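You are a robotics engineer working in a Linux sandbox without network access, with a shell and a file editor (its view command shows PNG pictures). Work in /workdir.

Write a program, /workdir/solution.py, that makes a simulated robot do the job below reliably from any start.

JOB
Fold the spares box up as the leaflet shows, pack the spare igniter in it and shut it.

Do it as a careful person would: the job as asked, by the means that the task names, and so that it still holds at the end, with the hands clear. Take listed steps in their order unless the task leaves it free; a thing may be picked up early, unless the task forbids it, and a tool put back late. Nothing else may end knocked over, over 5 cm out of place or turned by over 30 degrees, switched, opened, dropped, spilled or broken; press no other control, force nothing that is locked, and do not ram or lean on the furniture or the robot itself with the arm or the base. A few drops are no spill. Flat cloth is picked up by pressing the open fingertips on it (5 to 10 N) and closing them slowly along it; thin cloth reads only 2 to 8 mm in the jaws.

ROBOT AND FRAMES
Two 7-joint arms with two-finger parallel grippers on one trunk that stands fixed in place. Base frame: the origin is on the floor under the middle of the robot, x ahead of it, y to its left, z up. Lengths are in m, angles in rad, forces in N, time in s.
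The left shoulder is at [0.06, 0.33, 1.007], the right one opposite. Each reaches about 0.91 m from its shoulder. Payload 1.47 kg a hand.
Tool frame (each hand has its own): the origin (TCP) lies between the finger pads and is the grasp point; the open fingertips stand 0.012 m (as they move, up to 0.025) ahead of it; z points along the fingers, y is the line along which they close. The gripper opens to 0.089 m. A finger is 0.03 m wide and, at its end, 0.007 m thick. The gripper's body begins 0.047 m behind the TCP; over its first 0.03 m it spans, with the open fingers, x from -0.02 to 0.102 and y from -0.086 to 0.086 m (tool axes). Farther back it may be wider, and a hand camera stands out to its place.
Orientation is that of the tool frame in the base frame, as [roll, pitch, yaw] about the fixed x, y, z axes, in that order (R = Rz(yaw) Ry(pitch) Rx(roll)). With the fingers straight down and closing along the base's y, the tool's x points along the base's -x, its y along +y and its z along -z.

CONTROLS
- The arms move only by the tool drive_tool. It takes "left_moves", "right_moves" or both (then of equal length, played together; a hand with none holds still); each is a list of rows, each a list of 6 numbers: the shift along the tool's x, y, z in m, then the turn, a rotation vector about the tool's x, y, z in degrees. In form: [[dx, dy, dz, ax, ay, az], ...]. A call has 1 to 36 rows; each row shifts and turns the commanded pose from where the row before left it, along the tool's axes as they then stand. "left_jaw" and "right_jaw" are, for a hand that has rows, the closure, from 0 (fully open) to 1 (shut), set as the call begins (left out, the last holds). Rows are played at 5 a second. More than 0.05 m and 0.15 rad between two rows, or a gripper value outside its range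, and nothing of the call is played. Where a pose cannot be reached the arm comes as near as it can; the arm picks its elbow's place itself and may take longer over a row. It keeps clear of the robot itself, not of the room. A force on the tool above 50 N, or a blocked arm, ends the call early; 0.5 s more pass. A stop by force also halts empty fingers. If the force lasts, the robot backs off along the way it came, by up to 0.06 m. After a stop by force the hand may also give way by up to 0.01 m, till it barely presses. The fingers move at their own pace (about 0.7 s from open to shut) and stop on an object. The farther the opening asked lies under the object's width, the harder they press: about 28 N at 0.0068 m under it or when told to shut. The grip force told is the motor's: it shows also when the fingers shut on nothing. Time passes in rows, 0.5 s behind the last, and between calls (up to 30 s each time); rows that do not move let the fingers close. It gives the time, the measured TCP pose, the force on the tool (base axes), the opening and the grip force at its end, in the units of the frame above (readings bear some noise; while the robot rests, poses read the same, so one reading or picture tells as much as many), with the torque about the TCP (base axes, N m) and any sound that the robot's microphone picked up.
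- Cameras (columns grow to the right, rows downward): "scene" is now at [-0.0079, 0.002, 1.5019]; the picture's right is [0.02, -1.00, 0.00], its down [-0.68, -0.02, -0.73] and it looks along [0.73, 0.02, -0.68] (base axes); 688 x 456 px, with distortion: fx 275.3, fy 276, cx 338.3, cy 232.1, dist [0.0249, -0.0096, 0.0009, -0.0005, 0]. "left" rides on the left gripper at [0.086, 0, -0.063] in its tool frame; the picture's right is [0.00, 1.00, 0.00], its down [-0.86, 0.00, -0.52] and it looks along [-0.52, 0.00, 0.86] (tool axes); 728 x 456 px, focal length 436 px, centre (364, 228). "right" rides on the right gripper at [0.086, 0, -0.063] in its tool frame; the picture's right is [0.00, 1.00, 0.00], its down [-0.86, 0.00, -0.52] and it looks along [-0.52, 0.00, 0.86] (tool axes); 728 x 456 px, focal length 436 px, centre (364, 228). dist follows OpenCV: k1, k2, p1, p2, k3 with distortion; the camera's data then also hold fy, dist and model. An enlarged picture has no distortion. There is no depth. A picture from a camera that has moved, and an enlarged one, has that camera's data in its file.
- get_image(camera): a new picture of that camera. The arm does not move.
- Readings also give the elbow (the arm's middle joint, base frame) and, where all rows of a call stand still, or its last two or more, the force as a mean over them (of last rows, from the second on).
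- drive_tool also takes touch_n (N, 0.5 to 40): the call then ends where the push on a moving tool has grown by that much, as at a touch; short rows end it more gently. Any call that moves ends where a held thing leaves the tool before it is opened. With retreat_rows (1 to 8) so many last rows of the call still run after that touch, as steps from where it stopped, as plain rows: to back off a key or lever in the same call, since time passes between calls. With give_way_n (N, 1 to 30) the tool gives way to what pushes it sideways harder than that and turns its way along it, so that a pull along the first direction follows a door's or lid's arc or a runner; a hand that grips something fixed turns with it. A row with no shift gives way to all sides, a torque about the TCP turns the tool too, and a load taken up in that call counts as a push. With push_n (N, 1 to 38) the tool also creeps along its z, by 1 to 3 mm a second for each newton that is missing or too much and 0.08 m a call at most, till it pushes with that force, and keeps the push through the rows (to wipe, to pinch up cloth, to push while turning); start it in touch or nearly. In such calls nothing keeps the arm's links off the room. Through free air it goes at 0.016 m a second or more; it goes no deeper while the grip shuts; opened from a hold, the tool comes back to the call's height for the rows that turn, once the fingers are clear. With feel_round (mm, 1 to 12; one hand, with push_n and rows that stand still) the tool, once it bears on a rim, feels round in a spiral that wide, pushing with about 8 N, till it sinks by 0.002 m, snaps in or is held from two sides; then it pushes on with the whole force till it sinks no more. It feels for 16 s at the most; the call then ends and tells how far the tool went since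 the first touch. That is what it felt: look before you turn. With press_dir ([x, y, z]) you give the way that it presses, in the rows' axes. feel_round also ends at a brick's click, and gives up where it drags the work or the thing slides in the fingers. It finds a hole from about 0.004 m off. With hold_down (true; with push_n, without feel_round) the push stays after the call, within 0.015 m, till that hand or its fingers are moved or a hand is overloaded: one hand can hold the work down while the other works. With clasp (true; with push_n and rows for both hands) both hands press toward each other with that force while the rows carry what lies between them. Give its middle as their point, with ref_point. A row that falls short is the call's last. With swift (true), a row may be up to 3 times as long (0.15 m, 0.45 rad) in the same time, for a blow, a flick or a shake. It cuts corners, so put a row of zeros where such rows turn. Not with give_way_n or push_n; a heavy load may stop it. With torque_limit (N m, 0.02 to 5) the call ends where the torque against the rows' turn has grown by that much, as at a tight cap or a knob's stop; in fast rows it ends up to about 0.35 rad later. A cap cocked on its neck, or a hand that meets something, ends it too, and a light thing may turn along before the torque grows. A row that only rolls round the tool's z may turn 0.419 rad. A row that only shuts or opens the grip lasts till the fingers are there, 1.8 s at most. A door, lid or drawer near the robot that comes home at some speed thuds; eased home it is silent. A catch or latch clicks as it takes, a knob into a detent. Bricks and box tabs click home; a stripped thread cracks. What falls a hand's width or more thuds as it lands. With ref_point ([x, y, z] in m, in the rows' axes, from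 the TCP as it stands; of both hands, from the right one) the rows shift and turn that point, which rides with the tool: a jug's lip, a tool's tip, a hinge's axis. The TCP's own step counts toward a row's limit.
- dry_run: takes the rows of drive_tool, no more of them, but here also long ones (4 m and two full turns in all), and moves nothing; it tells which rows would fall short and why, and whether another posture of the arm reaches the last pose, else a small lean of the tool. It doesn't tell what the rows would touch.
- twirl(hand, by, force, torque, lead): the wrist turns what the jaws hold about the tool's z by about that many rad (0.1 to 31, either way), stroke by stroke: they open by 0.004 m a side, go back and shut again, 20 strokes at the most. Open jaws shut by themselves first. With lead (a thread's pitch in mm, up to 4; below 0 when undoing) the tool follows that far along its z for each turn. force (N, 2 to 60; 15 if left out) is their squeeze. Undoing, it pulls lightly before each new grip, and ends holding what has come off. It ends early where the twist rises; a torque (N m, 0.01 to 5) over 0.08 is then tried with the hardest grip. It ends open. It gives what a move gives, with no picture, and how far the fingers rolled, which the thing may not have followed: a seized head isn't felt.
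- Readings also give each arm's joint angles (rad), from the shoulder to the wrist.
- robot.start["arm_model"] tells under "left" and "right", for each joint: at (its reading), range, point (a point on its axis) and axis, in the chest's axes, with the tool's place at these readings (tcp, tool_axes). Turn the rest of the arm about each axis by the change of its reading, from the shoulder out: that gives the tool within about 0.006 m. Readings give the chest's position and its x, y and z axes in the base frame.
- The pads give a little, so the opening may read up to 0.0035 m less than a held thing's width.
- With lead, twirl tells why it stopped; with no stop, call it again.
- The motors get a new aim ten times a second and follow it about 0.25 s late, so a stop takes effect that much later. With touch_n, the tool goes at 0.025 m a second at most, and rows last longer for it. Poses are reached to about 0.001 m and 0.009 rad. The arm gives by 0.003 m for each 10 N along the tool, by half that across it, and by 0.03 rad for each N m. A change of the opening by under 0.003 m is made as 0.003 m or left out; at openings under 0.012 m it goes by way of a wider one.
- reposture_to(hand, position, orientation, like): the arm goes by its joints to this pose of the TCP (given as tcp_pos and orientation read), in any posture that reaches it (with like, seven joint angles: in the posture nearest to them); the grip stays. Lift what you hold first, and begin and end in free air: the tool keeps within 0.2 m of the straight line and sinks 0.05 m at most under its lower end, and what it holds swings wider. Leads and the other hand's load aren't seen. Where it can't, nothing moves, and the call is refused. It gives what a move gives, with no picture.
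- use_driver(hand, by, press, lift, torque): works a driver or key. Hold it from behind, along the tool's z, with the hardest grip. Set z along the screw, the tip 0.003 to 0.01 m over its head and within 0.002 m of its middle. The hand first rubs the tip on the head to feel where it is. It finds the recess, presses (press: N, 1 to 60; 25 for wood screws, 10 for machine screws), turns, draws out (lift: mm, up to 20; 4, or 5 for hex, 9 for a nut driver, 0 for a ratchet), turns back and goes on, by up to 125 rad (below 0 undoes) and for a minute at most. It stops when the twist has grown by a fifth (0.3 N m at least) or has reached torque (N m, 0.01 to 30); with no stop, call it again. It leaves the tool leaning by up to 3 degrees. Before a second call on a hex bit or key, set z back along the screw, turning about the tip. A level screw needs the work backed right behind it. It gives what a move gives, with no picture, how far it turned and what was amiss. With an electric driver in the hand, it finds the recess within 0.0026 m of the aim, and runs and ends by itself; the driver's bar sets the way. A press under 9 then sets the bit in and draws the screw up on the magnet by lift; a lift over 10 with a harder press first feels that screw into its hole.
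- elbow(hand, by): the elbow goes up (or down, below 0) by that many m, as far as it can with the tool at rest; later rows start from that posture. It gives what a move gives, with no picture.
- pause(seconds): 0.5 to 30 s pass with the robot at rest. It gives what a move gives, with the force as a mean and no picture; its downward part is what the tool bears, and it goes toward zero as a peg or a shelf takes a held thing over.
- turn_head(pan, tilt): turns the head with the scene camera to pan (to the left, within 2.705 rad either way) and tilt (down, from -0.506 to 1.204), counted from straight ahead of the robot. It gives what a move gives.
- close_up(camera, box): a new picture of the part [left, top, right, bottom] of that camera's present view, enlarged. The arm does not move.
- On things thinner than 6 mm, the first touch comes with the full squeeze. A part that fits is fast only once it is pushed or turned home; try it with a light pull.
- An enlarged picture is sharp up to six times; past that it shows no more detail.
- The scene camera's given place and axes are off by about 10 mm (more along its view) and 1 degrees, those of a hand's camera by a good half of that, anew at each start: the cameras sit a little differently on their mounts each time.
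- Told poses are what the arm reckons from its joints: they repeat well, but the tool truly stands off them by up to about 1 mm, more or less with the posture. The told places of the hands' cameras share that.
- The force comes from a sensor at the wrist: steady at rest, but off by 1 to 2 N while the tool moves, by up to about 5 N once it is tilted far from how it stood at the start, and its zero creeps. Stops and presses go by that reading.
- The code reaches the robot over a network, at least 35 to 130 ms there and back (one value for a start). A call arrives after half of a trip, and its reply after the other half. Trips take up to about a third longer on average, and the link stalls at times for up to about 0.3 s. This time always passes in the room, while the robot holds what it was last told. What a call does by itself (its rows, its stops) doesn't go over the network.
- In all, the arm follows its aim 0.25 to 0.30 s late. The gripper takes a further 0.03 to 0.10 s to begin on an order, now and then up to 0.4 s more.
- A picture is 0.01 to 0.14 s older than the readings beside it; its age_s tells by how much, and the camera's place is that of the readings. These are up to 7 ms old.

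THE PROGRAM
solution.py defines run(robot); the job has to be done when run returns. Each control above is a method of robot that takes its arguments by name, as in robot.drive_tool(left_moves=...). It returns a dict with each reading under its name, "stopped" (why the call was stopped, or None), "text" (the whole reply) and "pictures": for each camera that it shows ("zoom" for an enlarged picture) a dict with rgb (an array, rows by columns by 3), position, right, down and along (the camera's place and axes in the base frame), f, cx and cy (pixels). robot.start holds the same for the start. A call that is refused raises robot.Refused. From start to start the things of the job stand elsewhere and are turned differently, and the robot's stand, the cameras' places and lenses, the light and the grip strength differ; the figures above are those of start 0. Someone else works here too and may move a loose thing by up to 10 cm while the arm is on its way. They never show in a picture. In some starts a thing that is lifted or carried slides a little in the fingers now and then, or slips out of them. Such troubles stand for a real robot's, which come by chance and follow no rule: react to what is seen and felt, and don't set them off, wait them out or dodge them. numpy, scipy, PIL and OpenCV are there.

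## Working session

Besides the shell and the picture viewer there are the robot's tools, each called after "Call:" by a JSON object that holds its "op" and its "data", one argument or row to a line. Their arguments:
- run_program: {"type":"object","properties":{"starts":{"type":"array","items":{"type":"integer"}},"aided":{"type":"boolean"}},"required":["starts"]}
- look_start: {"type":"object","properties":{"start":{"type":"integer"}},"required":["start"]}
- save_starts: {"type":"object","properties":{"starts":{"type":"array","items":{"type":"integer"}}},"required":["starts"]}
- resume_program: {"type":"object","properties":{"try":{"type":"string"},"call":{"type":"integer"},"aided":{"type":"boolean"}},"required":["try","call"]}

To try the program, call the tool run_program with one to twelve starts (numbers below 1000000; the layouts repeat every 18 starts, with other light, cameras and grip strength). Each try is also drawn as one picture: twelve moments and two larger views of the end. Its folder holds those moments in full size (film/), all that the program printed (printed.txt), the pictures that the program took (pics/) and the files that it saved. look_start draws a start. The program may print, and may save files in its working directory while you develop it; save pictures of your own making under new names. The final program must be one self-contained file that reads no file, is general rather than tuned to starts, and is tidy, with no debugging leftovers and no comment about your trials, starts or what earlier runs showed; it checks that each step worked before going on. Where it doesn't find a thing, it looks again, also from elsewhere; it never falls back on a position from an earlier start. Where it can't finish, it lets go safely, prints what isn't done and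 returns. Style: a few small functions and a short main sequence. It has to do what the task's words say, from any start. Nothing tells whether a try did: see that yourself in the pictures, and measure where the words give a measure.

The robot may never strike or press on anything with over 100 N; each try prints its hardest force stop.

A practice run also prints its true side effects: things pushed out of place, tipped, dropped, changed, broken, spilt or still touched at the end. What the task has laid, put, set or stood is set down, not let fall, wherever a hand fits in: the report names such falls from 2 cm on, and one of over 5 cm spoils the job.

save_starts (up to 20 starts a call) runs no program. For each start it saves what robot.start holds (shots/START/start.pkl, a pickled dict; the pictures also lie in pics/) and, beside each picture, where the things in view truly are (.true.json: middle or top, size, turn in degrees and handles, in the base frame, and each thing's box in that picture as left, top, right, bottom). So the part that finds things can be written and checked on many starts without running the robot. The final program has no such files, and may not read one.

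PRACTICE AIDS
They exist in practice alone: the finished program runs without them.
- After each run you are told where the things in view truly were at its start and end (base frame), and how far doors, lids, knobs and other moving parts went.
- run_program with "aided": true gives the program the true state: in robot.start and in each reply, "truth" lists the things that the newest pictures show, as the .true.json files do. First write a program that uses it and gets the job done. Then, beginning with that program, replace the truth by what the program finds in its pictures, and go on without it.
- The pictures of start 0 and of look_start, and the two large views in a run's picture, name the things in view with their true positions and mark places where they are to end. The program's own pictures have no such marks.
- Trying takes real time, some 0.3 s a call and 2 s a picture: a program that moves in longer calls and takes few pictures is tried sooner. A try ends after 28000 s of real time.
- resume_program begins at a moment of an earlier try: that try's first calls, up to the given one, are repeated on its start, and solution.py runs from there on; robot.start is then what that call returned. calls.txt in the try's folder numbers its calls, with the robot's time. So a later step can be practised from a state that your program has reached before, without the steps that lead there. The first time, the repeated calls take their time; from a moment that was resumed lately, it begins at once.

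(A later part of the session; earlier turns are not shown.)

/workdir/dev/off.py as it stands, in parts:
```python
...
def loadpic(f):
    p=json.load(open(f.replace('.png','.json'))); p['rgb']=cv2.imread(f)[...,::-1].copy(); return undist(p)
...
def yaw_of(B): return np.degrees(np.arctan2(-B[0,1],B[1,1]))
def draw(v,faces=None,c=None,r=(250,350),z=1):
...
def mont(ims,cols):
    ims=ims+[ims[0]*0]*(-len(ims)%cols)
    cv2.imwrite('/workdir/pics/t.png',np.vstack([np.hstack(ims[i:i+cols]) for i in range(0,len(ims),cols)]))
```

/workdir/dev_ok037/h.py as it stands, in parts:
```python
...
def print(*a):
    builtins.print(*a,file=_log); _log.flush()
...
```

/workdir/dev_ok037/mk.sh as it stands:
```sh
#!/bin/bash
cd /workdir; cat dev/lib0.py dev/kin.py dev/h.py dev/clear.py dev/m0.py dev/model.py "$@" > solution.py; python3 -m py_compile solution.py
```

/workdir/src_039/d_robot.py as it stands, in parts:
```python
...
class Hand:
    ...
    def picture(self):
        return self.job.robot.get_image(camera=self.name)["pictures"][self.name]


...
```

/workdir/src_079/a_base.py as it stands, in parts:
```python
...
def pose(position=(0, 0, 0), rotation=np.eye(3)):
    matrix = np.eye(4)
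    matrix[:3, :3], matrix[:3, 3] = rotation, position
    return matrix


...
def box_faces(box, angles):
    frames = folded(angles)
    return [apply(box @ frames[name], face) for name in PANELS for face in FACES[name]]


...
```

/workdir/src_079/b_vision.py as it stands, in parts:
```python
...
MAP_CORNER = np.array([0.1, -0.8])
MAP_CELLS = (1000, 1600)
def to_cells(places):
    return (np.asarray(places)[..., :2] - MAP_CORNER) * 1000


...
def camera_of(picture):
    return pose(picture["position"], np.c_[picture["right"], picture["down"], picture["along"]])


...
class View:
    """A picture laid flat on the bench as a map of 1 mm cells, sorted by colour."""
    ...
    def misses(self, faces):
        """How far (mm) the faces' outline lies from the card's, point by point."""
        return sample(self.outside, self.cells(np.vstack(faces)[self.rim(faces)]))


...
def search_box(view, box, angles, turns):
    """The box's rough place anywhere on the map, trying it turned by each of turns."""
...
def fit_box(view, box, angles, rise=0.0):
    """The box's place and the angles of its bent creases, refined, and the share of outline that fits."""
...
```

```bash
cd /workdir && cat src/c_*.py
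```

```text
# ---------------------------------------------------------------- choosing places

def spare_reach(side, places):
    """How much reach the left (1) or right (-1) arm has left at these places."""
    return REACH - np.linalg.norm(np.asarray(places)[..., :2] - [0.06, 0.33 * side], axis=-1)


def choose_stand(bench, box):
    """Where to fold the box: between the shoulders, in reach of both arms and with room on all sides."""
    mirrored = box[1, 1] < 0
    fore_side = 1 if mirrored else -1
    swept = [[0, -0.21, 0], [0.15, -0.12, 0], [0.2, -0.015, 0],
             [0.25, 0.05, 0], [0.14, 0.25, 0], [0, 0.25, 0]]

    def merit(stand):
        room = bench.room(apply(stand, swept))
        reach = np.r_[spare_reach(fore_side, apply(stand, [[0.13, -0.014, 0]])),
                      spare_reach(-fore_side, apply(stand, [[0.13, 0.1, 0], [0, -0.064, 0]]))]
        ease = np.minimum(reach, 0.04) + 5 * np.minimum(reach, 0.01)
        return np.minimum(room, 0.03).sum() + ease.sum() - 0.08 * abs(stand[1, 3] + 0.03 * fore_side)

    return max((bench.stand(y, mirrored) for y in np.arange(-0.3, 0.3, 0.005)), key=merit)


def choose_spot(bench, near, sides, boxes, stand=None):
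    """A free spot for the igniter near a place, within reach of the arms on the given sides.

    It is clear of the blank at each of boxes and, given a stand, beyond the room
    that the fore hand needs there.
    """
    spots = np.mgrid[0.2:0.9:0.01, -0.7:0.7:0.01, :1].reshape(3, -1).T
    taken = np.any([bench.view.shape(box_faces(box, {})) for box in boxes], axis=0)
    from_blank = depth_in(~taken) / 1000
    margins = [spare_reach(side, spots) for side in sides]
    for end in (spots + [0.045, 0, 0], spots - [0.045, 0, 0]):
        margins += [bench.room(end) - 0.035, sample(from_blank, to_cells(end)) - 0.035]
    margins.append(bench.room(spots + [0.11, 0, 0]) - 0.02)
    if stand is not None:
        x, y, _ = apply(np.linalg.inv(stand), spots).T
        margins.append(np.maximum(-0.27 - y, np.minimum(x - 0.24, -0.15 - y)))
    distance = np.linalg.norm(spots[:, :2] - near[:2], axis=1)
    merit = np.minimum(np.min(margins, axis=0), 0.025) - 0.03 * distance
    return np.r_[spots[merit.argmax(), :2], bench.view.level]
```

```bash
cd /workdir && cat src/d_*.py; cat dev/off.py | head -60
```

```text
# ---------------------------------------------------------------- the robot

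class Hand:
    """One arm. Its poses and forces are in the box frame, all but measured() and target."""

    def __init__(self, job, name, side):
        self.job, self.name, self.side = job, name, side
        self.target = self.measured()
        self.holds = False

    def told(self, key):
        return self.job.reading[f"{self.name}_{key}"]

    def measured(self):
        return pose(self.told("tcp_pos"), Rotation.from_euler("xyz", self.told("orientation")).as_matrix())

    def at(self):
        return self.job.to_box(self.measured())

    def aim(self):
        return self.job.to_box(self.target)

    def force(self):
        return self.job.box[:3, :3].T @ self.told("contact_force")

    def tip(self, side=(0, 0, 0)):
        """The middle between the fingertips or, given a side, the inner edge of the one there."""
        hand, opening = self.at(), self.told("opening")
        return apply(hand, [0, opening / 2 * np.sign(hand[:3, 1] @ side), tip_length(opening)])

    def go(self, way, opening=None, **options):
        return self.job.go({self: way}, {} if opening is None else {self: opening}, **options)

    def shift(self, offset, **options):
        return self.go(shifted(self.aim(), offset), **options)

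    def grip(self, opening):
        """Set the jaws and tell how far open they end up."""
        self.go(self.aim(), opening)
        if opening == 0:
            self.go(self.aim(), opening)
            self.holds = self.told("opening") > 0.001
        return self.told("opening")

    def check_hold(self):
        if self.holds and self.told("opening") < 0.001:
            self.holds = False
            raise Trouble(f"the {self.name} hand lost its hold")

    def touch(self, depth=0.03, force=2):
        """Go down until the hand, or what it holds, meets something."""
        if not self.shift(-depth * UP, touch_n=force, step=0.002):
            raise Trouble(f"the {self.name} hand felt nothing under it")

    def bear(self, wanted, tries=5):
        """Creep until the work pushes back on the hand with the wanted force."""
        for _ in range(tries):
            excess = self.force() - wanted
            if np.linalg.norm(excess) < 2.5:
                break
            self.shift(np.clip(excess * [0.0003, 0.0003, 0.0004], -0.006, 0.006), step=0.003)

    def over(self, work):
        """The waiting place for a working pose: high up and on the hand's own side of the box."""
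        x, y, z = work[:3, 3]
        y = min(y, -0.09) if self is self.job.fore else max(y, 0.11)
        top = np.vstack(box_faces(np.eye(4), self.job.angles))[:, 2].max()
        return pose([x, y, max(z, HOVER, top + 0.07)], work[:3, :3])

    def way_to(self, goal):
        """A way to a pose that crosses the bench at its front, clear of what stands farther back."""
        ends = self.target, self.job.to_base(goal)
        if abs(ends[0][1, 3] - ends[1][1, 3]) < 0.1:
            return [goal]
        lane = self.job.stand[0, 3] + 0.02
        return [self.job.to_box(shifted(end, [min(0, lane - end[0, 3]), 0, 0])) for end in ends] + [goal]

    def home(self):
        return self.job.to_box(tool([0.36, 0.46 * self.side, self.job.box[2, 3] + 0.26]))

    def untwist(self):
        """From near its home, bring the arm there with the elbow up and the wrist straight."""
        home = self.job.to_base(self.home())
        self.job.call("reposture_to", hand=self.name, position=home[:3, 3].tolist(), like=POSTURE,
                      orientation=Rotation.from_matrix(home[:3, :3]).as_euler("xyz").tolist())
        self.target = self.measured()

    def view(self):
        picture = self.job.robot.get_image(camera=self.name)["pictures"][self.name]
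        return View(picture, self.job.box[2, 3])

    def lean_to_reach(self, place):
        """How the wrist has to lean (base frame) for the fingers to get to a place."""
        shoulder = unit([0.06, 0.33 * self.side] - place[:2])
        return np.clip(200 * (0.02 - spare_reach(self.side, place)), 0, 25) * shoulder


def steeply(low, high):
    """A pose on the way between two others that makes the low end of the way steep."""
    return shifted(between(low, high, 0.3), 0.4 * (high[2, 3] - low[2, 3]) * UP)


def sweep(way, step, turn):
    """Poses through the ways of all hands in step, none more than step or turn from the last."""
    paths = [[poses[0]] for poses in way]
    for leg in range(1, max(map(len, way))):
        ends = [(path[-1], poses[min(leg, len(poses) - 1)]) for path, poses in zip(paths, way)]
        lengths = np.linalg.norm([twist(*pair) for pair in ends], axis=2) / [step, turn]
        count = max(1, int(np.ceil(lengths.max() - 1e-6)))
        for path, pair in zip(paths, ends):
            path += [between(*pair, k / count) for k in range(1, count + 1)]
    return paths


class Job:
    """The robot, and what it knows of the box."""

    def __init__(self, robot):
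        self.robot, self.reading = robot, robot.start
        self.left, self.right = self.hands = Hand(self, "left", 1), Hand(self, "right", -1)
        self.fore, self.aft = self.right, self.left
        self.box = self.stand = pose([0.55, 0, BENCH_GUESS])
        self.angles = dict.fromkeys(PANELS, 0)
        self.scene = robot.start["pictures"]["scene"]
        self.correction = np.eye(4)
        self.bench = self.spot = None
        self.clicks = 0

    def mirror(self):
        return np.diag([1, np.sign(np.linalg.det(self.box)), 1, 1])

    def to_base(self, hand_pose):
        return self.box @ hand_pose @ self.mirror()

    def to_box(self, hand_pose):
        return np.linalg.inv(self.box) @ hand_pose @ self.mirror()

    def call(self, control, **arguments):
        try:
            self.reading = getattr(self.robot, control)(**arguments)
        except self.robot.Refused as refusal:
            raise Trouble(f"{control} was refused: {refusal}") from refusal
        self.clicks += self.reading["text"].count("click")

    def wait(self, seconds):
        self.call("pause", seconds=seconds)

    def go(self, ways, openings=None, step=0.04, turn=7, **options):
        """Drive hands together, each through its poses. Tells whether a touch ended the move."""
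        for hand, opening in (openings or {}).items():
            options[f"{hand.name}_jaw"] = 0.0 if opening >= OPEN else 1 - opening / 0.094
            hand.holds = False
        ways = {hand: [*map(self.to_base, np.reshape(way, (-1, 4, 4)))] for hand, way in ways.items()}
        hitches = 0
        while any(ways.values()):
            aims = {hand: [hand.target] for hand in self.hands}
            paths = dict(zip(ways, sweep([aims[hand] + way for hand, way in ways.items()], step, turn)))
            played = self.play({hand: path[:37] for hand, path in paths.items()}, options)
            ways = {hand: path[played + 1:] for hand, path in paths.items()}
            stopped = self.reading["stopped"] or ""
            hitches += bool(stopped) or "out of reach" in self.reading["text"]
            if "left the tool" in stopped and hitches < 4:
                ways = {**aims, **{hand: path[played:] for hand, path in paths.items()}}
            elif "limit" in stopped or "block" in stopped or hitches >= 4:
                raise Trouble(stopped or "an arm cannot reach the work")
            elif stopped:
                return True
        return False

    def play(self, paths, options):
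        """One call of the robot. Notes where the hands now aim and tells how many rows were played."""
        rows = {f"{hand.name}_moves": [np.hstack(twist(a, b)).tolist() for a, b in zip(path, path[1:])]
                for hand, path in paths.items()}
        self.call("drive_tool", **rows, **options)
        text = self.reading["text"]
        last = re.search(r"(?:stopped in|as the arm can:) row (\d+)", f"{self.reading['stopped']} {text}")
        played = int(last[1]) if last else max(map(len, rows.values()))
        for hand, path in paths.items():
            hand.target = path[played]
        for hand in self.hands:
            if self.reading["stopped"] or f"{hand.name} hand out of reach" in text:
                hand.target = hand.measured()
        for hand in self.hands:
            hand.check_hold()
        return played

    def lower(self, ways):
        """Take hands down where nothing should be in their way."""
        if self.go(ways, step=0.01, touch_n=8):
            raise Trouble("a hand came down on something")

    def leave(self, *hands):
        """Take hands up out of the work."""
        self.go({hand: [steeply(hand.aim(), hand.over(hand.aim())), hand.over(hand.aim())]
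                 for hand in hands or self.hands}, step=0.03)

    def go_home(self):
        self.go({hand: shifted(hand.aim(), max(0, 0.22 - hand.aim()[2, 3]) * UP) for hand in self.hands})
        self.go({hand: hand.way_to(hand.home()) for hand in self.hands})

    def arrive(self, poses, openings):
        """Bring hands to their working poses from above, following the box if it has been moved."""
        for _ in range(3):
            self.go({hand: hand.over(work) for hand, work in poses.items()}, openings)
            before = self.box
            self.look()
            shift, turn = twist(before, self.box)
            if np.linalg.norm(shift) < 0.012 and abs(turn[2]) < 3:
                self.lower({hand: [hand.over(work), steeply(work, hand.over(work)), work]
                            for hand, work in poses.items()})
                return
        raise Trouble("the box does not stay in its place")

    def view(self, middle, half):
        """The scene camera's enlarged view of the square of that half width round a point."""
        corners = middle + half * np.array([[1, 1, 0], [1, -1, 0], [-1, 1, 0], [-1, -1, 0]])
        rays = apply(np.linalg.inv(self.correction @ camera_of(self.scene)), corners)
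        pixels = self.scene["f"] * rays[:, :2] / rays[:, 2:] + [self.scene["cx"], self.scene["cy"]]
        pixels = np.clip(pixels, 0, self.scene["rgb"].shape[1::-1])
        frame = [int(edge) for edge in (*pixels.min(axis=0), *pixels.max(axis=0))]
        picture = self.robot.close_up(camera="scene", box=frame)["pictures"]["zoom"]
        return View(picture, self.box[2, 3], self.correction)

    def survey(self):
        return self.view(np.array([0.75, 0.05, self.box[2, 3]]), 0.5)

    def views(self, middle=None, half=0.2):
        """Ever more searching looks: close up, at the whole bench with the hands away, from the hands."""
        if middle is not None:
            yield self.view(middle, half)
        yield self.survey()
        self.go_home()
        yield self.survey()
        for hand in self.hands:
            hand.go(self.to_box(tool([0.42, 0.18 * hand.side, self.box[2, 3] + 0.36], (-35, 0))))
            view = hand.view()
            hand.go(hand.home())
            yield view

    def look(self, *creases):
        """Find where the box stands now, and measure the angles of the named creases."""
        for view in self.views(apply(self.box, [0, 0.05, 0.03]), 0.26):
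            box, angles, share = locate_box(view, self.box, self.angles, creases)
            if share > 0.7:
                self.box = box
                self.angles.update({name: angles[name] for name in creases})
                return
        raise Trouble("the box is not to be seen")

    def find_igniter(self, near=None):
        for view in self.views(near):
            igniter = igniter_in(view)
            if igniter is not None:
                return igniter
        raise Trouble("the igniter is not to be seen")
import pickle,json,time,sys,glob
for f in sorted(glob.glob('/workdir/src/[a-d]_*.py')): exec(open(f).read())
np.set_printoptions(precision=1,suppress=True,linewidth=170)
def undist(p):
    if 'dist' not in p: return p
    K=np.array([[p['f'],0,p['cx']],[0,p['fy'],p['cy']],[0,0,1]]); K2=K.copy(); K2[1,1]=p['f']; K2[:2]*=2
    m=cv2.initUndistortRectifyMap(K,np.array(p['dist']),None,K2,(1376,912),cv2.CV_32FC1)
    return dict(p,rgb=cv2.remap(p['rgb'],*m,cv2.INTER_CUBIC),f=2*p['f'],cx=2*p['cx'],cy=2*p['cy'])
def loadpic(f):
    p=json.load(open(f.replace('.png','.json'))); p['rgb']=cv2.imread(f)[...,::-1].copy(); return undist(p)
def shot(s):
    return undist(pickle.load(open(f'/workdir/shots/{s}/start.pkl','rb'))['pictures']['scene']),{a['name']:a for a in json.load(open(f'/workdir/shots/{s}/pics/000_scene.true.json'))['things']}
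def yaw_of(B): return np.degrees(np.arctan2(-B[0,1],B[1,1]))
def draw(v,faces=None,c=None,r=(250,350),z=1):
    im=np.zeros(MAP_CELLS+(3,),'u1'); im[v.card]=(60,100,140); im[v.mat]=(40,90,30); im[v.blue]=(255,60,0); im[~v.plain]//=2
    if faces is not None:
        P=v.cells(np.vstack(faces)[v.rim(faces)])
        if c is None: c=P.mean(0)
        for q in P: cv2.circle(im,(int(round(q[1])),int(round(q[0]))),1,(255,255,255),-1)
    if c is not None:
        im=cv2.getRectSubPix(im,(2*r[1],2*r[0]),(float(int(c[1]))+.5,float(int(c[0]))+.5))
    return cv2.resize(im[::-1,::-1],None,fx=z,fy=z,interpolation=cv2.INTER_AREA)
def mont(ims,cols):
    ims=ims+[ims[0]*0]*(-len(ims)%cols)
    cv2.imwrite('/workdir/pics/t.png',np.vstack([np.hstack(ims[i:i+cols]) for i in range(0,len(ims),cols)]))
```

```bash
cd /workdir && cat src/e_*.py src/g_*.py; cat dev/mk.sh; cat runs/081_start5010/pics/012_zoom.json
```

```text
# ---------------------------------------------------------------- getting ready

def clear_the_view(job):
    """Take both arms aside into a posture that suits the work, and face the bench."""
    for hand in job.hands:
        hand.go(pose(hand.home()[:3, 3], hand.aim()[:3, :3]), OPEN)
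        hand.untwist()
    job.call("turn_head", pan=0.0, tilt=0.92)
    job.scene = job.robot.get_image(camera="scene")["pictures"]["scene"]


def find_blank(job):
    """Find the flat blank, and from the way it lies give the hands their roles."""
    for view in job.views():
        box, _, share = fit_box(view, search_box(view, job.box, {}, range(0, 360, 4)), {}, rise=0.05)
        if share > 0.5:
            job.box = box @ np.diag([np.sign(box[0, 0]), 1, 1, 1])
            job.fore, job.aft = (job.right, job.left) if job.box[1, 1] > 0 else (job.left, job.right)
            return
    raise Trouble("the blank is not to be seen")


def calibrate(job):
    """Correct the scene camera by looking at the blank with a hand's camera from two sides."""
    for _ in range(3):
        x, y, z = apply(job.box, [0, 0.05, 0])
        hand = job.left if y > 0 else job.right
        views = []
        for facing, ahead in ((1, 0.04), (1, 0.18), (-1, -0.12)):
            tip = [min(x, 0.5), y + ahead, z + 0.27]
            hand.go([job.to_box(tool(tip, camera=camera, opening=OPEN))
                     for camera in ([(1, 0)] if facing < 0 else []) + [(0, facing)]], OPEN)
            views.append(hand.view())
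        job.go_home()
        scene = job.view(np.array([x, y, z]), 0.26)
        box, _, share = fit_box(scene, job.box, {}, rise=0.03)
        if share > 0.5 and np.linalg.norm(box[:2, 3] - job.box[:2, 3]) < 0.015:
            job.box, correction = align_cameras(views, scene, box)
            job.correction = correction @ job.correction
            return
        find_blank(job)
    raise Trouble("the blank did not lie still")


def pressing(job, hand, along, height):
    """A shut hand over a place on the blank's middle line."""
    tip = apply(job.box, [0, along, height])
    return job.to_box(tool(tip, hand.lean_to_reach(tip), (0, hand.side)))


def feel_level(job):
    """Touch the blank to learn the bench's true height."""
    hand = job.left if job.box[1, 3] > 0 else job.right
    job.arrive({hand: pressing(job, hand, 0, 0.04)}, {hand: 0})
    hand.touch(0.08)
    corners = apply(hand.at(), [[x, y, SHUT_TIP] for x in (-0.015, 0.015) for y in (-0.006, 0.006)])
    rise = pose((corners[:, 2].min() - CARD + 0.001) * UP)
    job.box, job.correction = rise @ job.box, rise @ job.correction
    job.go_home()
    job.look()


def off_stand(job):
    """How far the box is from its stand, as a multiple of what is good enough."""
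    shift, turn = twist(job.stand, job.box)
    return max(abs(shift[0]) / 0.005, abs(shift[1]) / 0.012, abs(turn[2]) / 2)


def drag(job):
    """Press on the blank near both its ends and slide it a hand's width, at most, toward its stand."""
    def outermost(*choices):
        on_bench = job.bench.room(apply(job.box, [[0, along, 0] for along in choices])) > 0.02
        return choices[on_bench.argmax()]

    places = {job.aft: outermost(0.25, 0.18, 0.09),
              job.fore: 0 if job.angles["front"] else outermost(-0.135, -0.09, 0)}
    job.arrive({hand: pressing(job, hand, along, 0.02) for hand, along in places.items()},
               dict.fromkeys(job.hands, 0))
    for hand in job.hands:
        hand.touch()
    for hand in job.hands:
        hand.bear(10 * UP, tries=3)
    tips = [hand.tip() for hand in job.hands]
    share = min(1.12, 0.11 / np.linalg.norm(apply(job.stand, tips) - apply(job.box, tips), axis=1).max())
    way = np.linalg.inv(job.box) @ [between(job.box, job.stand, part) for part in np.linspace(0, share, 4)]
    job.go({hand: way @ hand.aim() for hand in job.hands}, step=0.005, turn=3, touch_n=35)
    job.box = between(job.box, job.stand, 0.85 * share)
    job.go({hand: shifted(hand.at(), 0.02 * UP) for hand in job.hands}, step=0.006)
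    job.leave()


def front_grip(height=0.02):
    return tool([0, CARD - HALF_DEPTH, height])


def take_front_wall(job):
    """Pinch the middle of the finished front wall with the aft hand."""
    job.fore.go(tool([0, -0.3, 0.12], (0, -20)))
    job.arrive({job.aft: front_grip(0.07)}, {job.aft: 0.038})
    job.lower({job.aft: front_grip()})
    if not 0.007 < job.aft.grip(0) < 0.012:
        raise Trouble("the front wall is not between the fingers")


def release_front_wall(job):
    job.aft.grip(0.038)
    job.aft.go(front_grip(0.07), step=0.02)


def slide_tray(job):
    """Take a box whose lid no longer lies flat back to its stand by the front wall."""
    take_front_wall(job)
    job.box = job.stand
    job.aft.go(front_grip(), step=0.008, turn=2)
    release_front_wall(job)
    job.leave()


def move_to_stand(job):
    for _ in range(12):
        if off_stand(job) < 1:
            return
        if job.angles["back"]:
            slide_tray(job)
        else:
            drag(job)
        job.look()
    raise Trouble("the box would not slide to its stand")


def alike(one, other):
    """Whether two places of the igniter are the same, as far as the fingers care."""
    return np.linalg.norm(one[:2, 3] - other[:2, 3]) < 0.015 and abs(one[:2, 0] @ other[:2, 0]) > cos(12)


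def grasp_of(job, hand, igniter):
    """The hand's pose round the igniter, turned and tilted so that its bulk has room."""
    place, length = igniter[:3, 3], igniter[:2, 0]
    outward = unit(place[:2] - [0.06, 0.33 * hand.side])
    bulk = [[0.108, 0, -0.07], [0, 0.08, -0.05], [0, -0.08, -0.05], [-0.05, 0, -0.25]]
    options = []
    for camera in (length, -length):
        for tilt in (0, 15, 30) if camera @ outward > -0.4 else ():
            grasp = tool(place + (0.008 + 0.015 * sin(tilt)) * UP,
                         hand.lean_to_reach(place) - tilt * camera, camera, 0.044)
            room = np.minimum(job.bench.room(apply(grasp, bulk)), 0.025).sum()
            options.append((room + 0.005 * camera @ outward - 0.0004 * tilt, job.to_box(grasp)))
    return max(options, key=lambda option: option[0])[1]


def pick_igniter(job, hand, igniter):
    """Take the igniter by its long sides, making sure from close above that it still lies there."""
    for _ in range(6):
        grasp = grasp_of(job, hand, igniter)
        hand.go(hand.way_to(shifted(grasp, 0.1 * UP)), 0.075)
        hand.go(shifted(grasp, 0.045 * UP), step=0.02)
        seen = igniter_in(hand.view())
        if seen is not None and alike(seen, igniter):
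            if not hand.go(grasp, touch_n=4, step=0.005) and 0.028 < hand.grip(0) < 0.055:
                return
            hand.grip(0.075)
            seen = None
        hand.go(shifted(grasp, 0.1 * UP), step=0.02)
        if seen is None:
            job.go_home()
            seen = job.find_igniter(igniter[:3, 3])
        igniter = seen
    raise Trouble("the fingers did not get round the igniter")


def holding(hand, tip):
    """The hand's pose that holds the igniter level, with its length along X."""
    return tool(tip, (-np.degrees(np.arcsin(hand.aim()[2, 0])), 0), opening=0.044)


def carry_igniter(hand, way):
    """Carry the igniter along the way and set it down. If it lands on something, take it back."""
    hand.shift(0.03 * UP, step=0.015)
    way = [hand.aim(), *hand.way_to(way[0]), *way[1:]]
    for poses in (way, way[::-1]):
        hand.go(poses, step=0.025, turn=5)
        held = hand.told("opening")
        if held < 0.025:
            raise Trouble("the igniter slipped from the fingers")
        hand.touch(0.08, 4)
        if hand.tip()[2] < 0.035:
            break
    hand.grip(held + 0.018)
    hand.shift(0.1 * UP, step=0.02)


def park_igniter(job):
    """Put the igniter where it is out of the way and the fore hand can fetch it."""
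    boxes = [between(job.box, job.stand, share) for share in np.linspace(0, 1, 6)]
    spot = None
    for _ in range(6):
        igniter = job.find_igniter(spot)
        place = igniter[:3, 3]
        spot = choose_spot(job.bench, place, [job.fore.side], boxes, job.stand)
        if alike(igniter, pose(spot)):
            return place
        hand = job.fore
        if spare_reach(job.fore.side, place) < min(0, spare_reach(job.aft.side, place)):
            hand = job.aft
            spot = choose_spot(job.bench, place, [1, -1], [job.box])
        try:
            pick_igniter(job, hand, igniter)
            carry_igniter(hand, [job.to_box(holding(hand, spot + 0.04 * UP))])
        except Trouble:
            let_go(job)
        job.go_home()
    raise Trouble("the igniter could not be put aside")


def let_go(job):
    """Put down or release whatever the hands have, and draw them back a little."""
    for hand in job.hands:
        opening = hand.told("opening")
        if hand.holds:
            if opening > 0.028:
                hand.shift(-0.08 * UP, touch_n=2, step=0.004)
            hand.grip(min(opening + 0.025, OPEN))
    job.go({hand: hand.at() @ pose(-0.04 * UP) for hand in job.hands}, step=0.01)


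# ---------------------------------------------------------------- the job

def get_ready(job):
    """Find everything, put the igniter aside and slide the blank to where it is folded."""
    clear_the_view(job)
    find_blank(job)
    calibrate(job)
    feel_level(job)
    job.bench = Bench(job.survey(), job.box)
    job.stand = choose_stand(job.bench, job.box)
    job.spot = park_igniter(job)
    move_to_stand(job)


def back_off(job):
    """Take the hands out of the work, ready to begin afresh."""
    let_go(job)
    job.leave()
    job.go_home()
    for hand in job.hands:
        hand.untwist()


def carry_out(job, action, arguments, expected):
    """Do a step and see whether its creases stand as expected. If not, do it again."""
    for _ in range(3):
        trouble = None
        try:
            if job.spot is not None and off_stand(job) > 3:
                move_to_stand(job)
            action(job, *arguments)
            job.leave()
            job.angles.update(expected)
        except Trouble as error:
            trouble = error
            back_off(job)
        job.look(*expected)
        astray = [name for name, angle in expected.items() if abs(job.angles[name] - angle) > 18]
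        if not trouble and not astray:
            job.angles.update(expected)
            return
    raise trouble or Trouble(f"not standing as it should: {', '.join(astray)}")


STEPS = [
    ("lay the blank ready", get_ready, (), {}),
    ("fold the near side up", fold_side, (-1, "near side"), {"near side": 87}),
    ("fold the far side up", fold_side, (1, "far side"), {"far side": 87}),
    ("fold the near back ear in", fold_ear, (-1, 1), {"near back ear": 87}),
    ("fold the far back ear in", fold_ear, (1, 1), {"far back ear": 87}),
    ("fold the near front ear in", fold_ear, (-1, -1), {"near front ear": 87}),
    ("fold the far front ear in", fold_ear, (1, -1), {"far front ear": 87}),
    ("roll the front wall over the ears", roll_front, (), {"front": 90, "top": 90, "inner": 90}),
    ("seat the tabs in their slots", seat_tabs, (), {"front": 90, "near side": 89, "far side": 89}),
    ("fold the back wall up", crease_back, (), {"back": 40}),
    ("fold the wings and the flap in", fold_wings_and_flap, (),
     {"back": 42, "near wing": 92, "far wing": 92, "flap": 55}),
    ("pack the igniter", pack_igniter, (), {}),
    ("shut the lid", shut_lid, (), {"back": 90, "lid": 90, "flap": 90}),
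]


def run(robot):
    job = Job(robot)
    steps = list(STEPS)
    try:
        while steps:
            carry_out(job, *steps[0][1:])
            steps.pop(0)
    except Trouble as trouble:
        print(f"Stopped because {trouble}. Not done: {'; '.join(step[0] for step in steps)}.")
    try:
        if steps:
            let_go(job)
        job.go_home()
    except Trouble as trouble:
        print(f"The hands could not be taken away because {trouble}.")
#!/bin/bash
# mk.sh final | dev [extra.py]
cd /workdir; if [ "$1" = final ]; then cat src/[a-g]_*.py > solution.py; else shift; cat src/[a-g]_*.py dev/harness.py "$@" > solution.py; fi; python3 -m py_compile solution.py; wc -l solution.py
{"position": [-0.0184, -0.0001, 1.4866], "right": [-0.0013, -1.0, 0.0], "down": [-0.7951, 0.001, -0.6065], "along": [0.6065, -0.0008, -0.7951], "f": 519.7, "cx": 378.9, "cy": 252.9, "age_s": 0.085}
```

```bash
cd /workdir && cat > dev/u1.py <<'E'
exec(open('/workdir/dev/off.py').read())
np.set_printoptions(precision=4,suppress=True,linewidth=170)
d='runs/081_start5010/pics/'
box=pose([.55,0,.75]); ims=[]
for k,n in enumerate(['009','012','027','028','032','047','049']):
    p=loadpic(d+n+'_zoom.png'); v=View(p,box[2,3])
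    if p['f']<450 or k==0:
        b,_,sh=fit_box(v,search_box(v,box,{},range(0,360,4)),{},rise=.05); kind='search'
        b=b@np.diag([np.sign(b[0,0]),1,1,1])
    else:
        b,_,sh=fit_box(v,box,{},rise=.03); kind='fit'
    m=v.misses(box_faces(b,{}))
    print(n,p['f'],kind,b[:3,3],round(yaw_of(b),1),round(sh,2),len(m),'moved',np.linalg.norm(b[:2,3]-box[:2,3]).round(4))
    ims.append(draw(v,box_faces(b,{}),c=to_cells([.53,.06]),r=(230,300)))
    if kind=='search': box=b
mont(ims[:4],2)
E
python3 dev/u1.py
```

```text
009 519.7 search [ 0.97  -0.036  0.75 ] -0.0 0.0 0 moved 0.4215
012 519.7 fit [ 0.97  -0.036  0.75 ] -0.0 0.0 0 moved 0.0
027 960.3 fit [ 0.97  -0.036  0.75 ] -0.0 0.0 0 moved 0.0
028 523.1 fit [ 0.97  -0.036  0.75 ] -0.0 0.0 0 moved 0.0
032 523.1 fit [ 0.97  -0.036  0.75 ] -0.0 0.0 0 moved 0.0
047 960.3 fit [ 0.97  -0.036  0.75 ] -0.0 0.0 0 moved 0.0
049 523.1 fit [ 0.97  -0.036  0.75 ] -0.0 0.0 0 moved 0.0
```

View /workdir/pics/t.png

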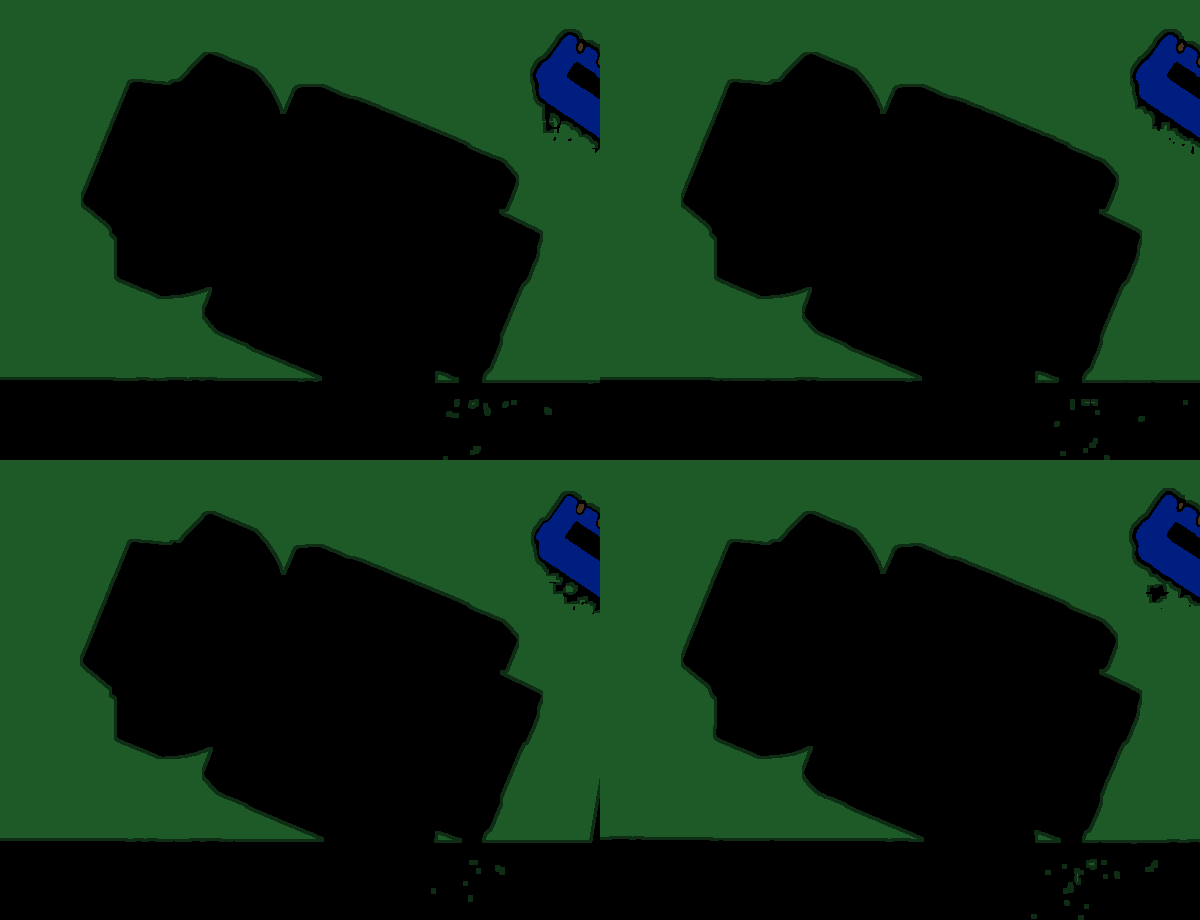

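```bash
cd /workdir && cat > dev/u2.py <<'E'
exec(open('/workdir/dev/off.py').read())
np.set_printoptions(precision=2,suppress=True,linewidth=170)
d='runs/081_start5010/pics/'
def flat(picture,level):
    camera=camera_of(picture); eye=camera[:3,3]
    lens = np.array([[picture["f"], 0, picture["cx"]], [0, picture["f"], picture["cy"]], [0, 0, 1]])
    grid = np.c_[[0, 0.001, 0], [0.001, 0, 0], np.r_[MAP_CORNER, level] - eye]
    return cv2.warpPerspective(picture["rgb"], lens @ camera[:3, :3].T @ grid, MAP_CELLS[::-1],flags=cv2.INTER_LINEAR | cv2.WARP_INVERSE_MAP)
p=loadpic(d+'009_zoom.png'); f=flat(p,.75)
r,g,b=cv2.split(cv2.GaussianBlur(f.astype('f4'),(0,0),1))
brown=(r>.97*g)&(r>1.2*b+3); w=r/(b+1)
print(brown.sum(),np.percentile(w[brown],[10,25,50,75,90]))
c=to_cells([.51,.03]).astype(int); print('blank',f[c[0],c[1]],w[c[0],c[1]])
im=np.clip((w-1)/3*255,0,255).astype('u1')*brown
mont([cv2.resize(f[::-1,::-1,::-1],None,fx=.5,fy=.5),cv2.resize(cv2.applyColorMap(im,cv2.COLORMAP_TURBO)[::-1,::-1],None,fx=.5,fy=.5)],1)
E
python3 dev/u2.py; ls shots | wc -l; grep -l card_in dev/*.py
```

```text
6735 [1.24 1.25 1.25 1.27 1.28]
blank [110 122 101] 1.0802848
78
```

View /workdir/pics/t.png

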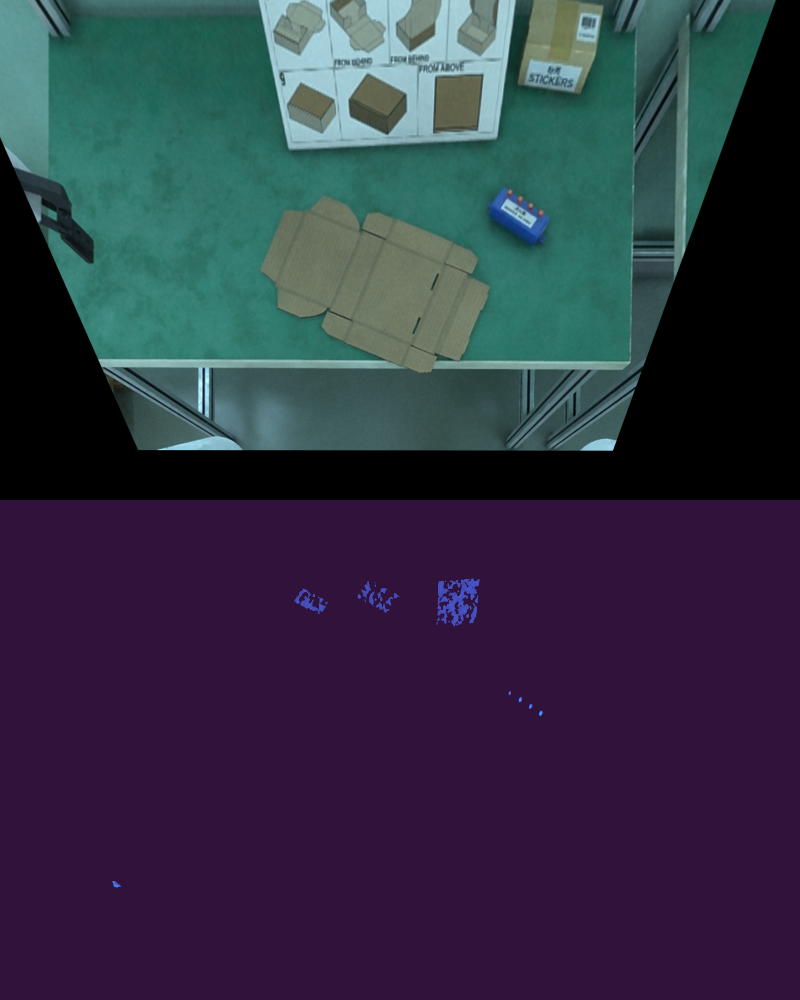

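Call:
{"op": "save_starts", "data": {
  "starts": [5010,3000,3001,3002,3003,3004,3005,3006,3007,3008,3009,3010,3011,3012,3013,3014,3015,3016,3017,3018]
}}

```text
shots/5010: start.pkl, pics/000_scene.true.json, pics/000_right.true.json, pics/000_left.true.json
shots/3000: start.pkl, pics/000_scene.true.json, pics/000_right.true.json, pics/000_left.true.json
shots/3001: start.pkl, pics/000_scene.true.json, pics/000_right.true.json, pics/000_left.true.json
shots/3002: start.pkl, pics/000_scene.true.json, pics/000_right.true.json, pics/000_left.true.json
shots/3003: start.pkl, pics/000_scene.true.json, pics/000_right.true.json, pics/000_left.true.json
shots/3004: start.pkl, pics/000_scene.true.json, pics/000_right.true.json, pics/000_left.true.json
shots/3005: start.pkl, pics/000_scene.true.json, pics/000_right.true.json, pics/000_left.true.json
shots/3006: start.pkl, pics/000_scene.true.json, pics/000_right.true.json, pics/000_left.true.json
shots/3007: start.pkl, pics/000_scene.true.json, pics/000_right.true.json, pics/000_left.true.json
shots/3008: start.pkl, pics/000_scene.true.json, pics/000_right.true.json, pics/000_left.true.json
shots/3009: start.pkl, pics/000_scene.true.json, pics/000_right.true.json, pics/000_left.true.json
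shots/3010: start.pkl, pics/000_scene.true.json, pics/000_right.true.json, pics/000_left.true.json
shots/3011: start.pkl, pics/000_scene.true.json, pics/000_right.true.json, pics/000_left.true.json
shots/3012: start.pkl, pics/000_scene.true.json, pics/000_right.true.json, pics/000_left.true.json
shots/3013: start.pkl, pics/000_scene.true.json, pics/000_right.true.json, pics/000_left.true.json
shots/3014: start.pkl, pics/000_scene.true.json, pics/000_right.true.json, pics/000_left.true.json
shots/3015: start.pkl, pics/000_scene.true.json, pics/000_right.true.json, pics/000_left.true.json
shots/3016: start.pkl, pics/000_scene.true.json, pics/000_right.true.json, pics/000_left.true.json
shots/3017: start.pkl, pics/000_scene.true.json, pics/000_right.true.json, pics/000_left.true.json
shots/3018: start.pkl, pics/000_scene.true.json, pics/000_right.true.json, pics/000_left.true.json
```

```bash
cd /workdir && ls shots | tr '\n' ' '; echo; ls shots/2000 shots/2000/pics; python3 -c "
import json;print(json.dumps(json.load(open('shots/2000/pics/000_scene.true.json')))[:900])"; ls runs | wc -l; du -sh runs; df -h . | tail -1; nproc; cat dev/harness.py
```

```text
0 1 10 11 12 13 14 15 16 17 2 2000 2001 2002 2003 2004 2005 2006 2007 2008 2009 2010 2011 2012 2013 2014 2015 2016 2017 2018 2019 2020 2021 2022 2023 2024 2025 2026 2027 2028 2029 2030 2031 2032 2033 2034 2035 2036 2037 2038 2039 2040 2041 2042 2043 2044 2045 2046 2047 2048 2049 2050 2051 2052 2053 2054 2055 2056 2057 2058 2059 3 3000 3001 3002 3003 3004 3005 3006 3007 3008 3009 3010 3011 3012 3013 3014 3015 3016 3017 3018 4 5 5010 6 7 8 9 
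shots/2000:
pics
start.pkl

shots/2000/pics:
000_left.json
000_left.png
000_left.true.json
000_right.json
000_right.png
000_right.true.json
000_scene.json
000_scene.png
000_scene.true.json
{"time_s": 0.0, "things": [{"name": "spares box", "centre": [0.428, -0.006, 0.741], "size": [0.173, 0.133, 0.003], "yaw": -55.0, "tilt": 0, "foot_top_z": [0.74, 0.743], "box": [225, 189, 312, 266]}, {"name": "spare igniter", "centre": [0.444, -0.241, 0.756], "size": [0.132, 0.044, 0.033], "yaw": -78.0, "tilt": 0, "foot_top_z": [0.74, 0.773], "box": [333, 177, 379, 210]}, {"name": "spares box inside", "top": [0.43, -0.005, 0.743], "size": [0.146, 0.096], "yaw": -55.0}, {"name": "spares box left back ear", "centre": [0.439, 0.136, 0.741], "handles": [[0.462, 0.14, 0.741]], "moves": "turns", "axis": [0.57, -0.82, 0.0], "pivot": [0.417, 0.121, 0.741], "now": 0.0, "shut_open": [90.0, 0.0], "box": [199, 225, 225, 249]}, {"name": "spares box left lid wing", "centre": [0.518, 0.178, 0.741], "handles": [[0.519, 0.196, 0.741]], "moves": "turns", "axis": [0.82, 0.57, 0.0], "pivot": [0.526, 0.162, 0
160
2.9G	runs
/dev/vda        252G  4.7G   77G   6% /
2


# ======== dev harness
import builtins, pickle as _pk, traceback as _tb
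np.set_printoptions(precision=1,suppress=True,linewidth=200)
_log=open('log.txt','w')
def L(*a): builtins.print(*a,file=_log); _log.flush()
SH={'back wall':'BW','lid':'LID','right back ear':'rbe','left back ear':'lbe','right front ear':'rfe','left front ear':'lfe','right lid wing':'rw','left lid wing':'lw','right side':'RS','left side':'LS','lid flap':'flap','front wall':'FW','wall top':'WT','inner wall':'IW'}
OTHER={}; PREV={}; N=[0]; TR={}; JOB=[]
def tr_ang():
    now={v:round(TR[k]['now']) for k,v in SH.items() if k in TR}; ch={v:a for v,a in now.items() if abs(a-PREV.get(v,0))>1}; PREV.update(ch)
    return ' '.join(f'{v}={a}' for v,a in ch.items())
def tr_box(job):
    b=TR.get('spares box')
    if not b: return ''
    yaw=np.degrees(np.arctan2(-job.box[0,1],job.box[1,1]))
    return 'err %s %.1f'%((job.box[:3,3]-np.array(b['centre'])+[0,0,0.0012])*1000,(yaw-b['yaw']+180)%360-180)+(' tilt %s'%b['tilt'] if b.get('tilt') else '')
class Spy:
    def __init__(s,r): s._r=r; s.start=r.start; s.Refused=r.Refused
    def __getattr__(s,k):
        def f(**kw):
            N[0]+=1; r=getattr(s._r,k)(**kw)
            if 'truth' in r:
                TR.clear(); TR.update({t['name'].replace('spares box ',''):t for t in r['truth']})
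                for n_,t in TR.items():
                    if n_ not in SH and 'spare' not in n_ and n_!='inside' and 'centre' in t:
                        c=np.array(t['centre'])
                        if n_ in OTHER and np.linalg.norm(c-OTHER[n_]['centre'])>0.0015: L('  !!MOVED',N[0],n_,(c-OTHER[n_]['centre'])*1000)
                        OTHER[n_]=t
            st=r.get('stopped'); fr=[x for x in _tb.extract_stack() if x.name not in('f','go','call','w','<module>','go_checked','play')][-2:]
            where='%s:%d'%(fr[-1].name,fr[-1].lineno) if fr[-1].name not in('shift','grip','touch','bear','wait') else '%s<%s:%d'%(fr[-1].name,fr[-2].name,fr[-2].lineno)
            if st and ('as much as' not in st or where.startswith('drag:')): L('  !!STOP',N[0],where,st[:130])
            for l in r['text'].split('\n'):
                if any(w in l for w in('short','heard','clear of')): L('  !!',N[0],where,l[:170])
            if 'left_tcp_pos' in r and JOB:
                j=JOB[0]; R=j.box[:3,:3].T
                L('    .',N[0],where,'F',R@r[j.fore.name+'_contact_force'],'A',R@r[j.aft.name+'_contact_force'],'o %.1f %.1f'%(r[j.fore.name+'_opening']*1000,r[j.aft.name+'_opening']*1000),tr_ang(),'|',np.array(r[j.fore.name+'_joint angles']),np.array(r[j.aft.name+'_joint angles']))
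                for h in j.hands:
                    q=np.array(r[h.name+'_joint angles']); bad=q[5]<0.1 or abs(q[1]*np.sin(q[2]))>0.8 or abs(q[6])>2.9 or abs(q[0])>2.9 or abs(q[2])>2.9 or abs(q[4])>2.9
                    if bad and not PREV.get(h.name): L('  !!POSTURE',N[0],where,'fore' if h is j.fore else 'aft',q)
                    PREV[h.name]=bad
            return r
        return f
def wrap(owner,name,after):
    fn=getattr(owner,name) if owner else globals()[name]
    def w(*a,**k):
        try: r=fn(*a,**k)
        except Trouble as e:
            if not getattr(e,'seen',0): L('  !!TROUBLE',N[0],name,e); e.seen=1
            raise
        after(r,*a); return r
    if owner: setattr(owner,name,w)
    else: globals()[name]=w
    return w
_init=Job.__init__
def _i(s,r): _init(s,r); JOB[:]=[s]
Job.__init__=_i
def state(j): return dict(box=j.box.tolist(),stand=j.stand.tolist(),angles={k:float(v) for k,v in j.angles.items()},corr=j.correction.tolist(),clicks=j.clicks,spot=None if j.spot is None else j.spot.tolist(),fore=j.fore.name)
def mark(name,j):
    L('== %s call %d t %.0f'%(name,N[0],j.reading['t']),tr_box(j),j.box[:3,3]*1000,'q',*[np.array(h.told('joint angles')) for h in j.hands][:2*JOINTS]); open('states.txt','a').write(repr((N[0],name,state(j)))+'\n')
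JOINTS=0
for n in('clear_the_view','find_blank','calibrate','feel_level','park_igniter','move_to_stand'): wrap(None,n,lambda r,j,*a,n=n:mark(n,j))
wrap(None,'carry_out',lambda r,j,act,args,e:mark(act.nm+str(args),j))
for n in('pick_igniter','carry_igniter'): wrap(None,n,lambda r,*a,n=n:L('  ',n,r))
for i,s_ in enumerate(STEPS):
    w_=wrap(None,s_[1].__name__,lambda *a:0); w_.nm=s_[1].__name__; STEPS[i]=(s_[0],w_)+s_[2:]
wrap(None,'locate_box',lambda r,v,b,a,c:L('   fit q %.2f'%r[2],{k:int(r[1][k]) for k in c} if c else ''))
wrap(Job,'look',lambda r,j,*c:L('   look',N[0],tr_box(j),*(('off',twist(j.stand,j.box)[0][:2]*1000,'%.1f'%twist(j.stand,j.box)[1][2]) if j.bench else ())))
def _ig(r,j,near):
    g=TR.get('spare igniter'); L('   igniter',N[0],r[:2,3]*1000,*(['err',(r[:2,3]-g['centre'][:2])*1000,'%.0f'%((np.degrees(np.arctan2(r[1,0],r[0,0]))-g['yaw']+90)%180-90)] if g else []))
wrap(Job,'find_igniter',_ig)
wrap(None,'igniter_in',lambda r,v:v.eye[2]<1.2 and L('   handcam',None if r is None else r[:2,3]*1000))
def hand_boxes(o):
    h=o/2; t=float(tip_length(o)); w=0.052+0.034*o/OPEN
    return [(-.015,.015,h,h+.013,-.02,t-.007),(-.015,.015,-h-.013,-h,-.02,t-.007),(-.015,.015,h,h+.006,0,t),(-.015,.015,-h-.006,-h,0,t),(-.013,.013,-w,w,-.09,-.036),(-.028,.028,-.052,.052,-.1,-.047),(-.036,.036,-.052,.052,-.155,-.1),(-.057,-.033,-.02,.02,-.12,-.083),(.073,.108,-.014,.014,-.1,-.066),(.033,.08,-.006,.006,-.13,-.09),(-.045,.045,-.045,.045,-.23,-.155),(-.07,.07,-.07,.07,-.32,-.23)]
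def box_pts(bx): return np.concatenate([np.stack(np.meshgrid(*[np.linspace(b[2*i],b[2*i+1],max(2,int((b[2*i+1]-b[2*i])/0.02)+1)) for i in range(3)]),-1).reshape(-1,3) for b in bx])
def clear(TA,ja,TB,jb):
    best=(9,0)
    for T1,j1,T2,j2 in((TA,ja,TB,jb),(TB,jb,TA,ja)):
        p=apply(np.linalg.inv(T2)@T1,box_pts(hand_boxes(j1)))
        for k,b in enumerate(hand_boxes(j2)):
            b=np.array(b); e=np.maximum(b[0::2]-p,p-b[1::2]); d=np.linalg.norm(np.maximum(e,0),axis=1)+np.minimum(e.max(1),0); best=min(best,(d.min(),k))
    return best
def _off(r,j,*a):
    for h in j.hands:
        d=np.linalg.norm(h.measured()[:3,3]-h.target[:3,3])
        if d>0.02: L('  !!OFF',N[0],h.name,'%.0f'%(d*1000))
wrap(Job,'play',_off)
_go=Job.go
def go_checked(s,ways,openings=None,**kw):
    P=sweep([[h.target,*map(s.to_base,np.reshape(ways.get(h,h.aim()),(-1,4,4)))] for h in s.hands],0.04,10); o=[max(h.told('opening'),(openings or {}).get(h,0)) for h in s.hands]
    worst=min([clear(a,o[0],b,o[1]) for a,b in list(zip(*P))[1:] if np.linalg.norm(a[:3,3]-b[:3,3])<0.3],default=(9,0))
    if worst[0]<0.003: L('  !!CLEAR',N[0]+1,'%.0f mm part %d'%(worst[0]*1000,worst[1]))
    for n_,t in OTHER.items():
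        B=np.linalg.inv(nudged(pose(t['centre']),0,0,t['yaw']+(90 if n_=='leaflet' and 0 else 0))); w=(9,)
        for p,oo,h in zip(P,o,s.hands):
            if h in ways:
                for T in p[1:]:
                    q=apply(B@T,box_pts(hand_boxes(oo))); e=np.abs(q)-np.array(t['size'])/2; e[:,1]=np.maximum(e[:,1],0.85*(-0.0965+0.6*(q[:,2]+0.1325)-q[:,1])) if n_=='leaflet' else e[:,1]; w=min(w,((np.linalg.norm(np.maximum(e,0),axis=1)+np.minimum(e.max(1),0)).min(),h.name))
        if w[0]<0.015: L('  !!NEAR',N[0]+1,n_,'%.0f'%(w[0]*1000),w[1],[x.name for x in _tb.extract_stack()][-4:-1])
    return _go(s,ways,openings,**kw)
Job.go=go_checked
_run=run
def run(robot):
    try: _run(Spy(robot))
    except Exception: L(_tb.format_exc()); raise
    L('END',N[0],tr_ang())
def resume(robot,st,call):
    N[0]=call; r=Spy(robot); r.start=dict(r.start,pictures=r.get_image(camera='scene')['pictures']); j=Job(r)
    j.box,j.stand,j.correction=map(np.array,(st['box'],st['stand'],st['corr'])); j.angles.update(st['angles']); j.clicks=st['clicks']; j.spot=None if st['spot'] is None else np.array(st['spot'])
    if st['fore']=='left': j.fore,j.aft=j.left,j.right
    j.bench=Bench(j.survey(),j.box)
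    return j
def finish(j,first):
    for s_ in STEPS:
        if s_[1].nm==first or first is None: first=None; carry_out(j,*s_[1:])
    j.go_home(); L('END',N[0],tr_ang())
```

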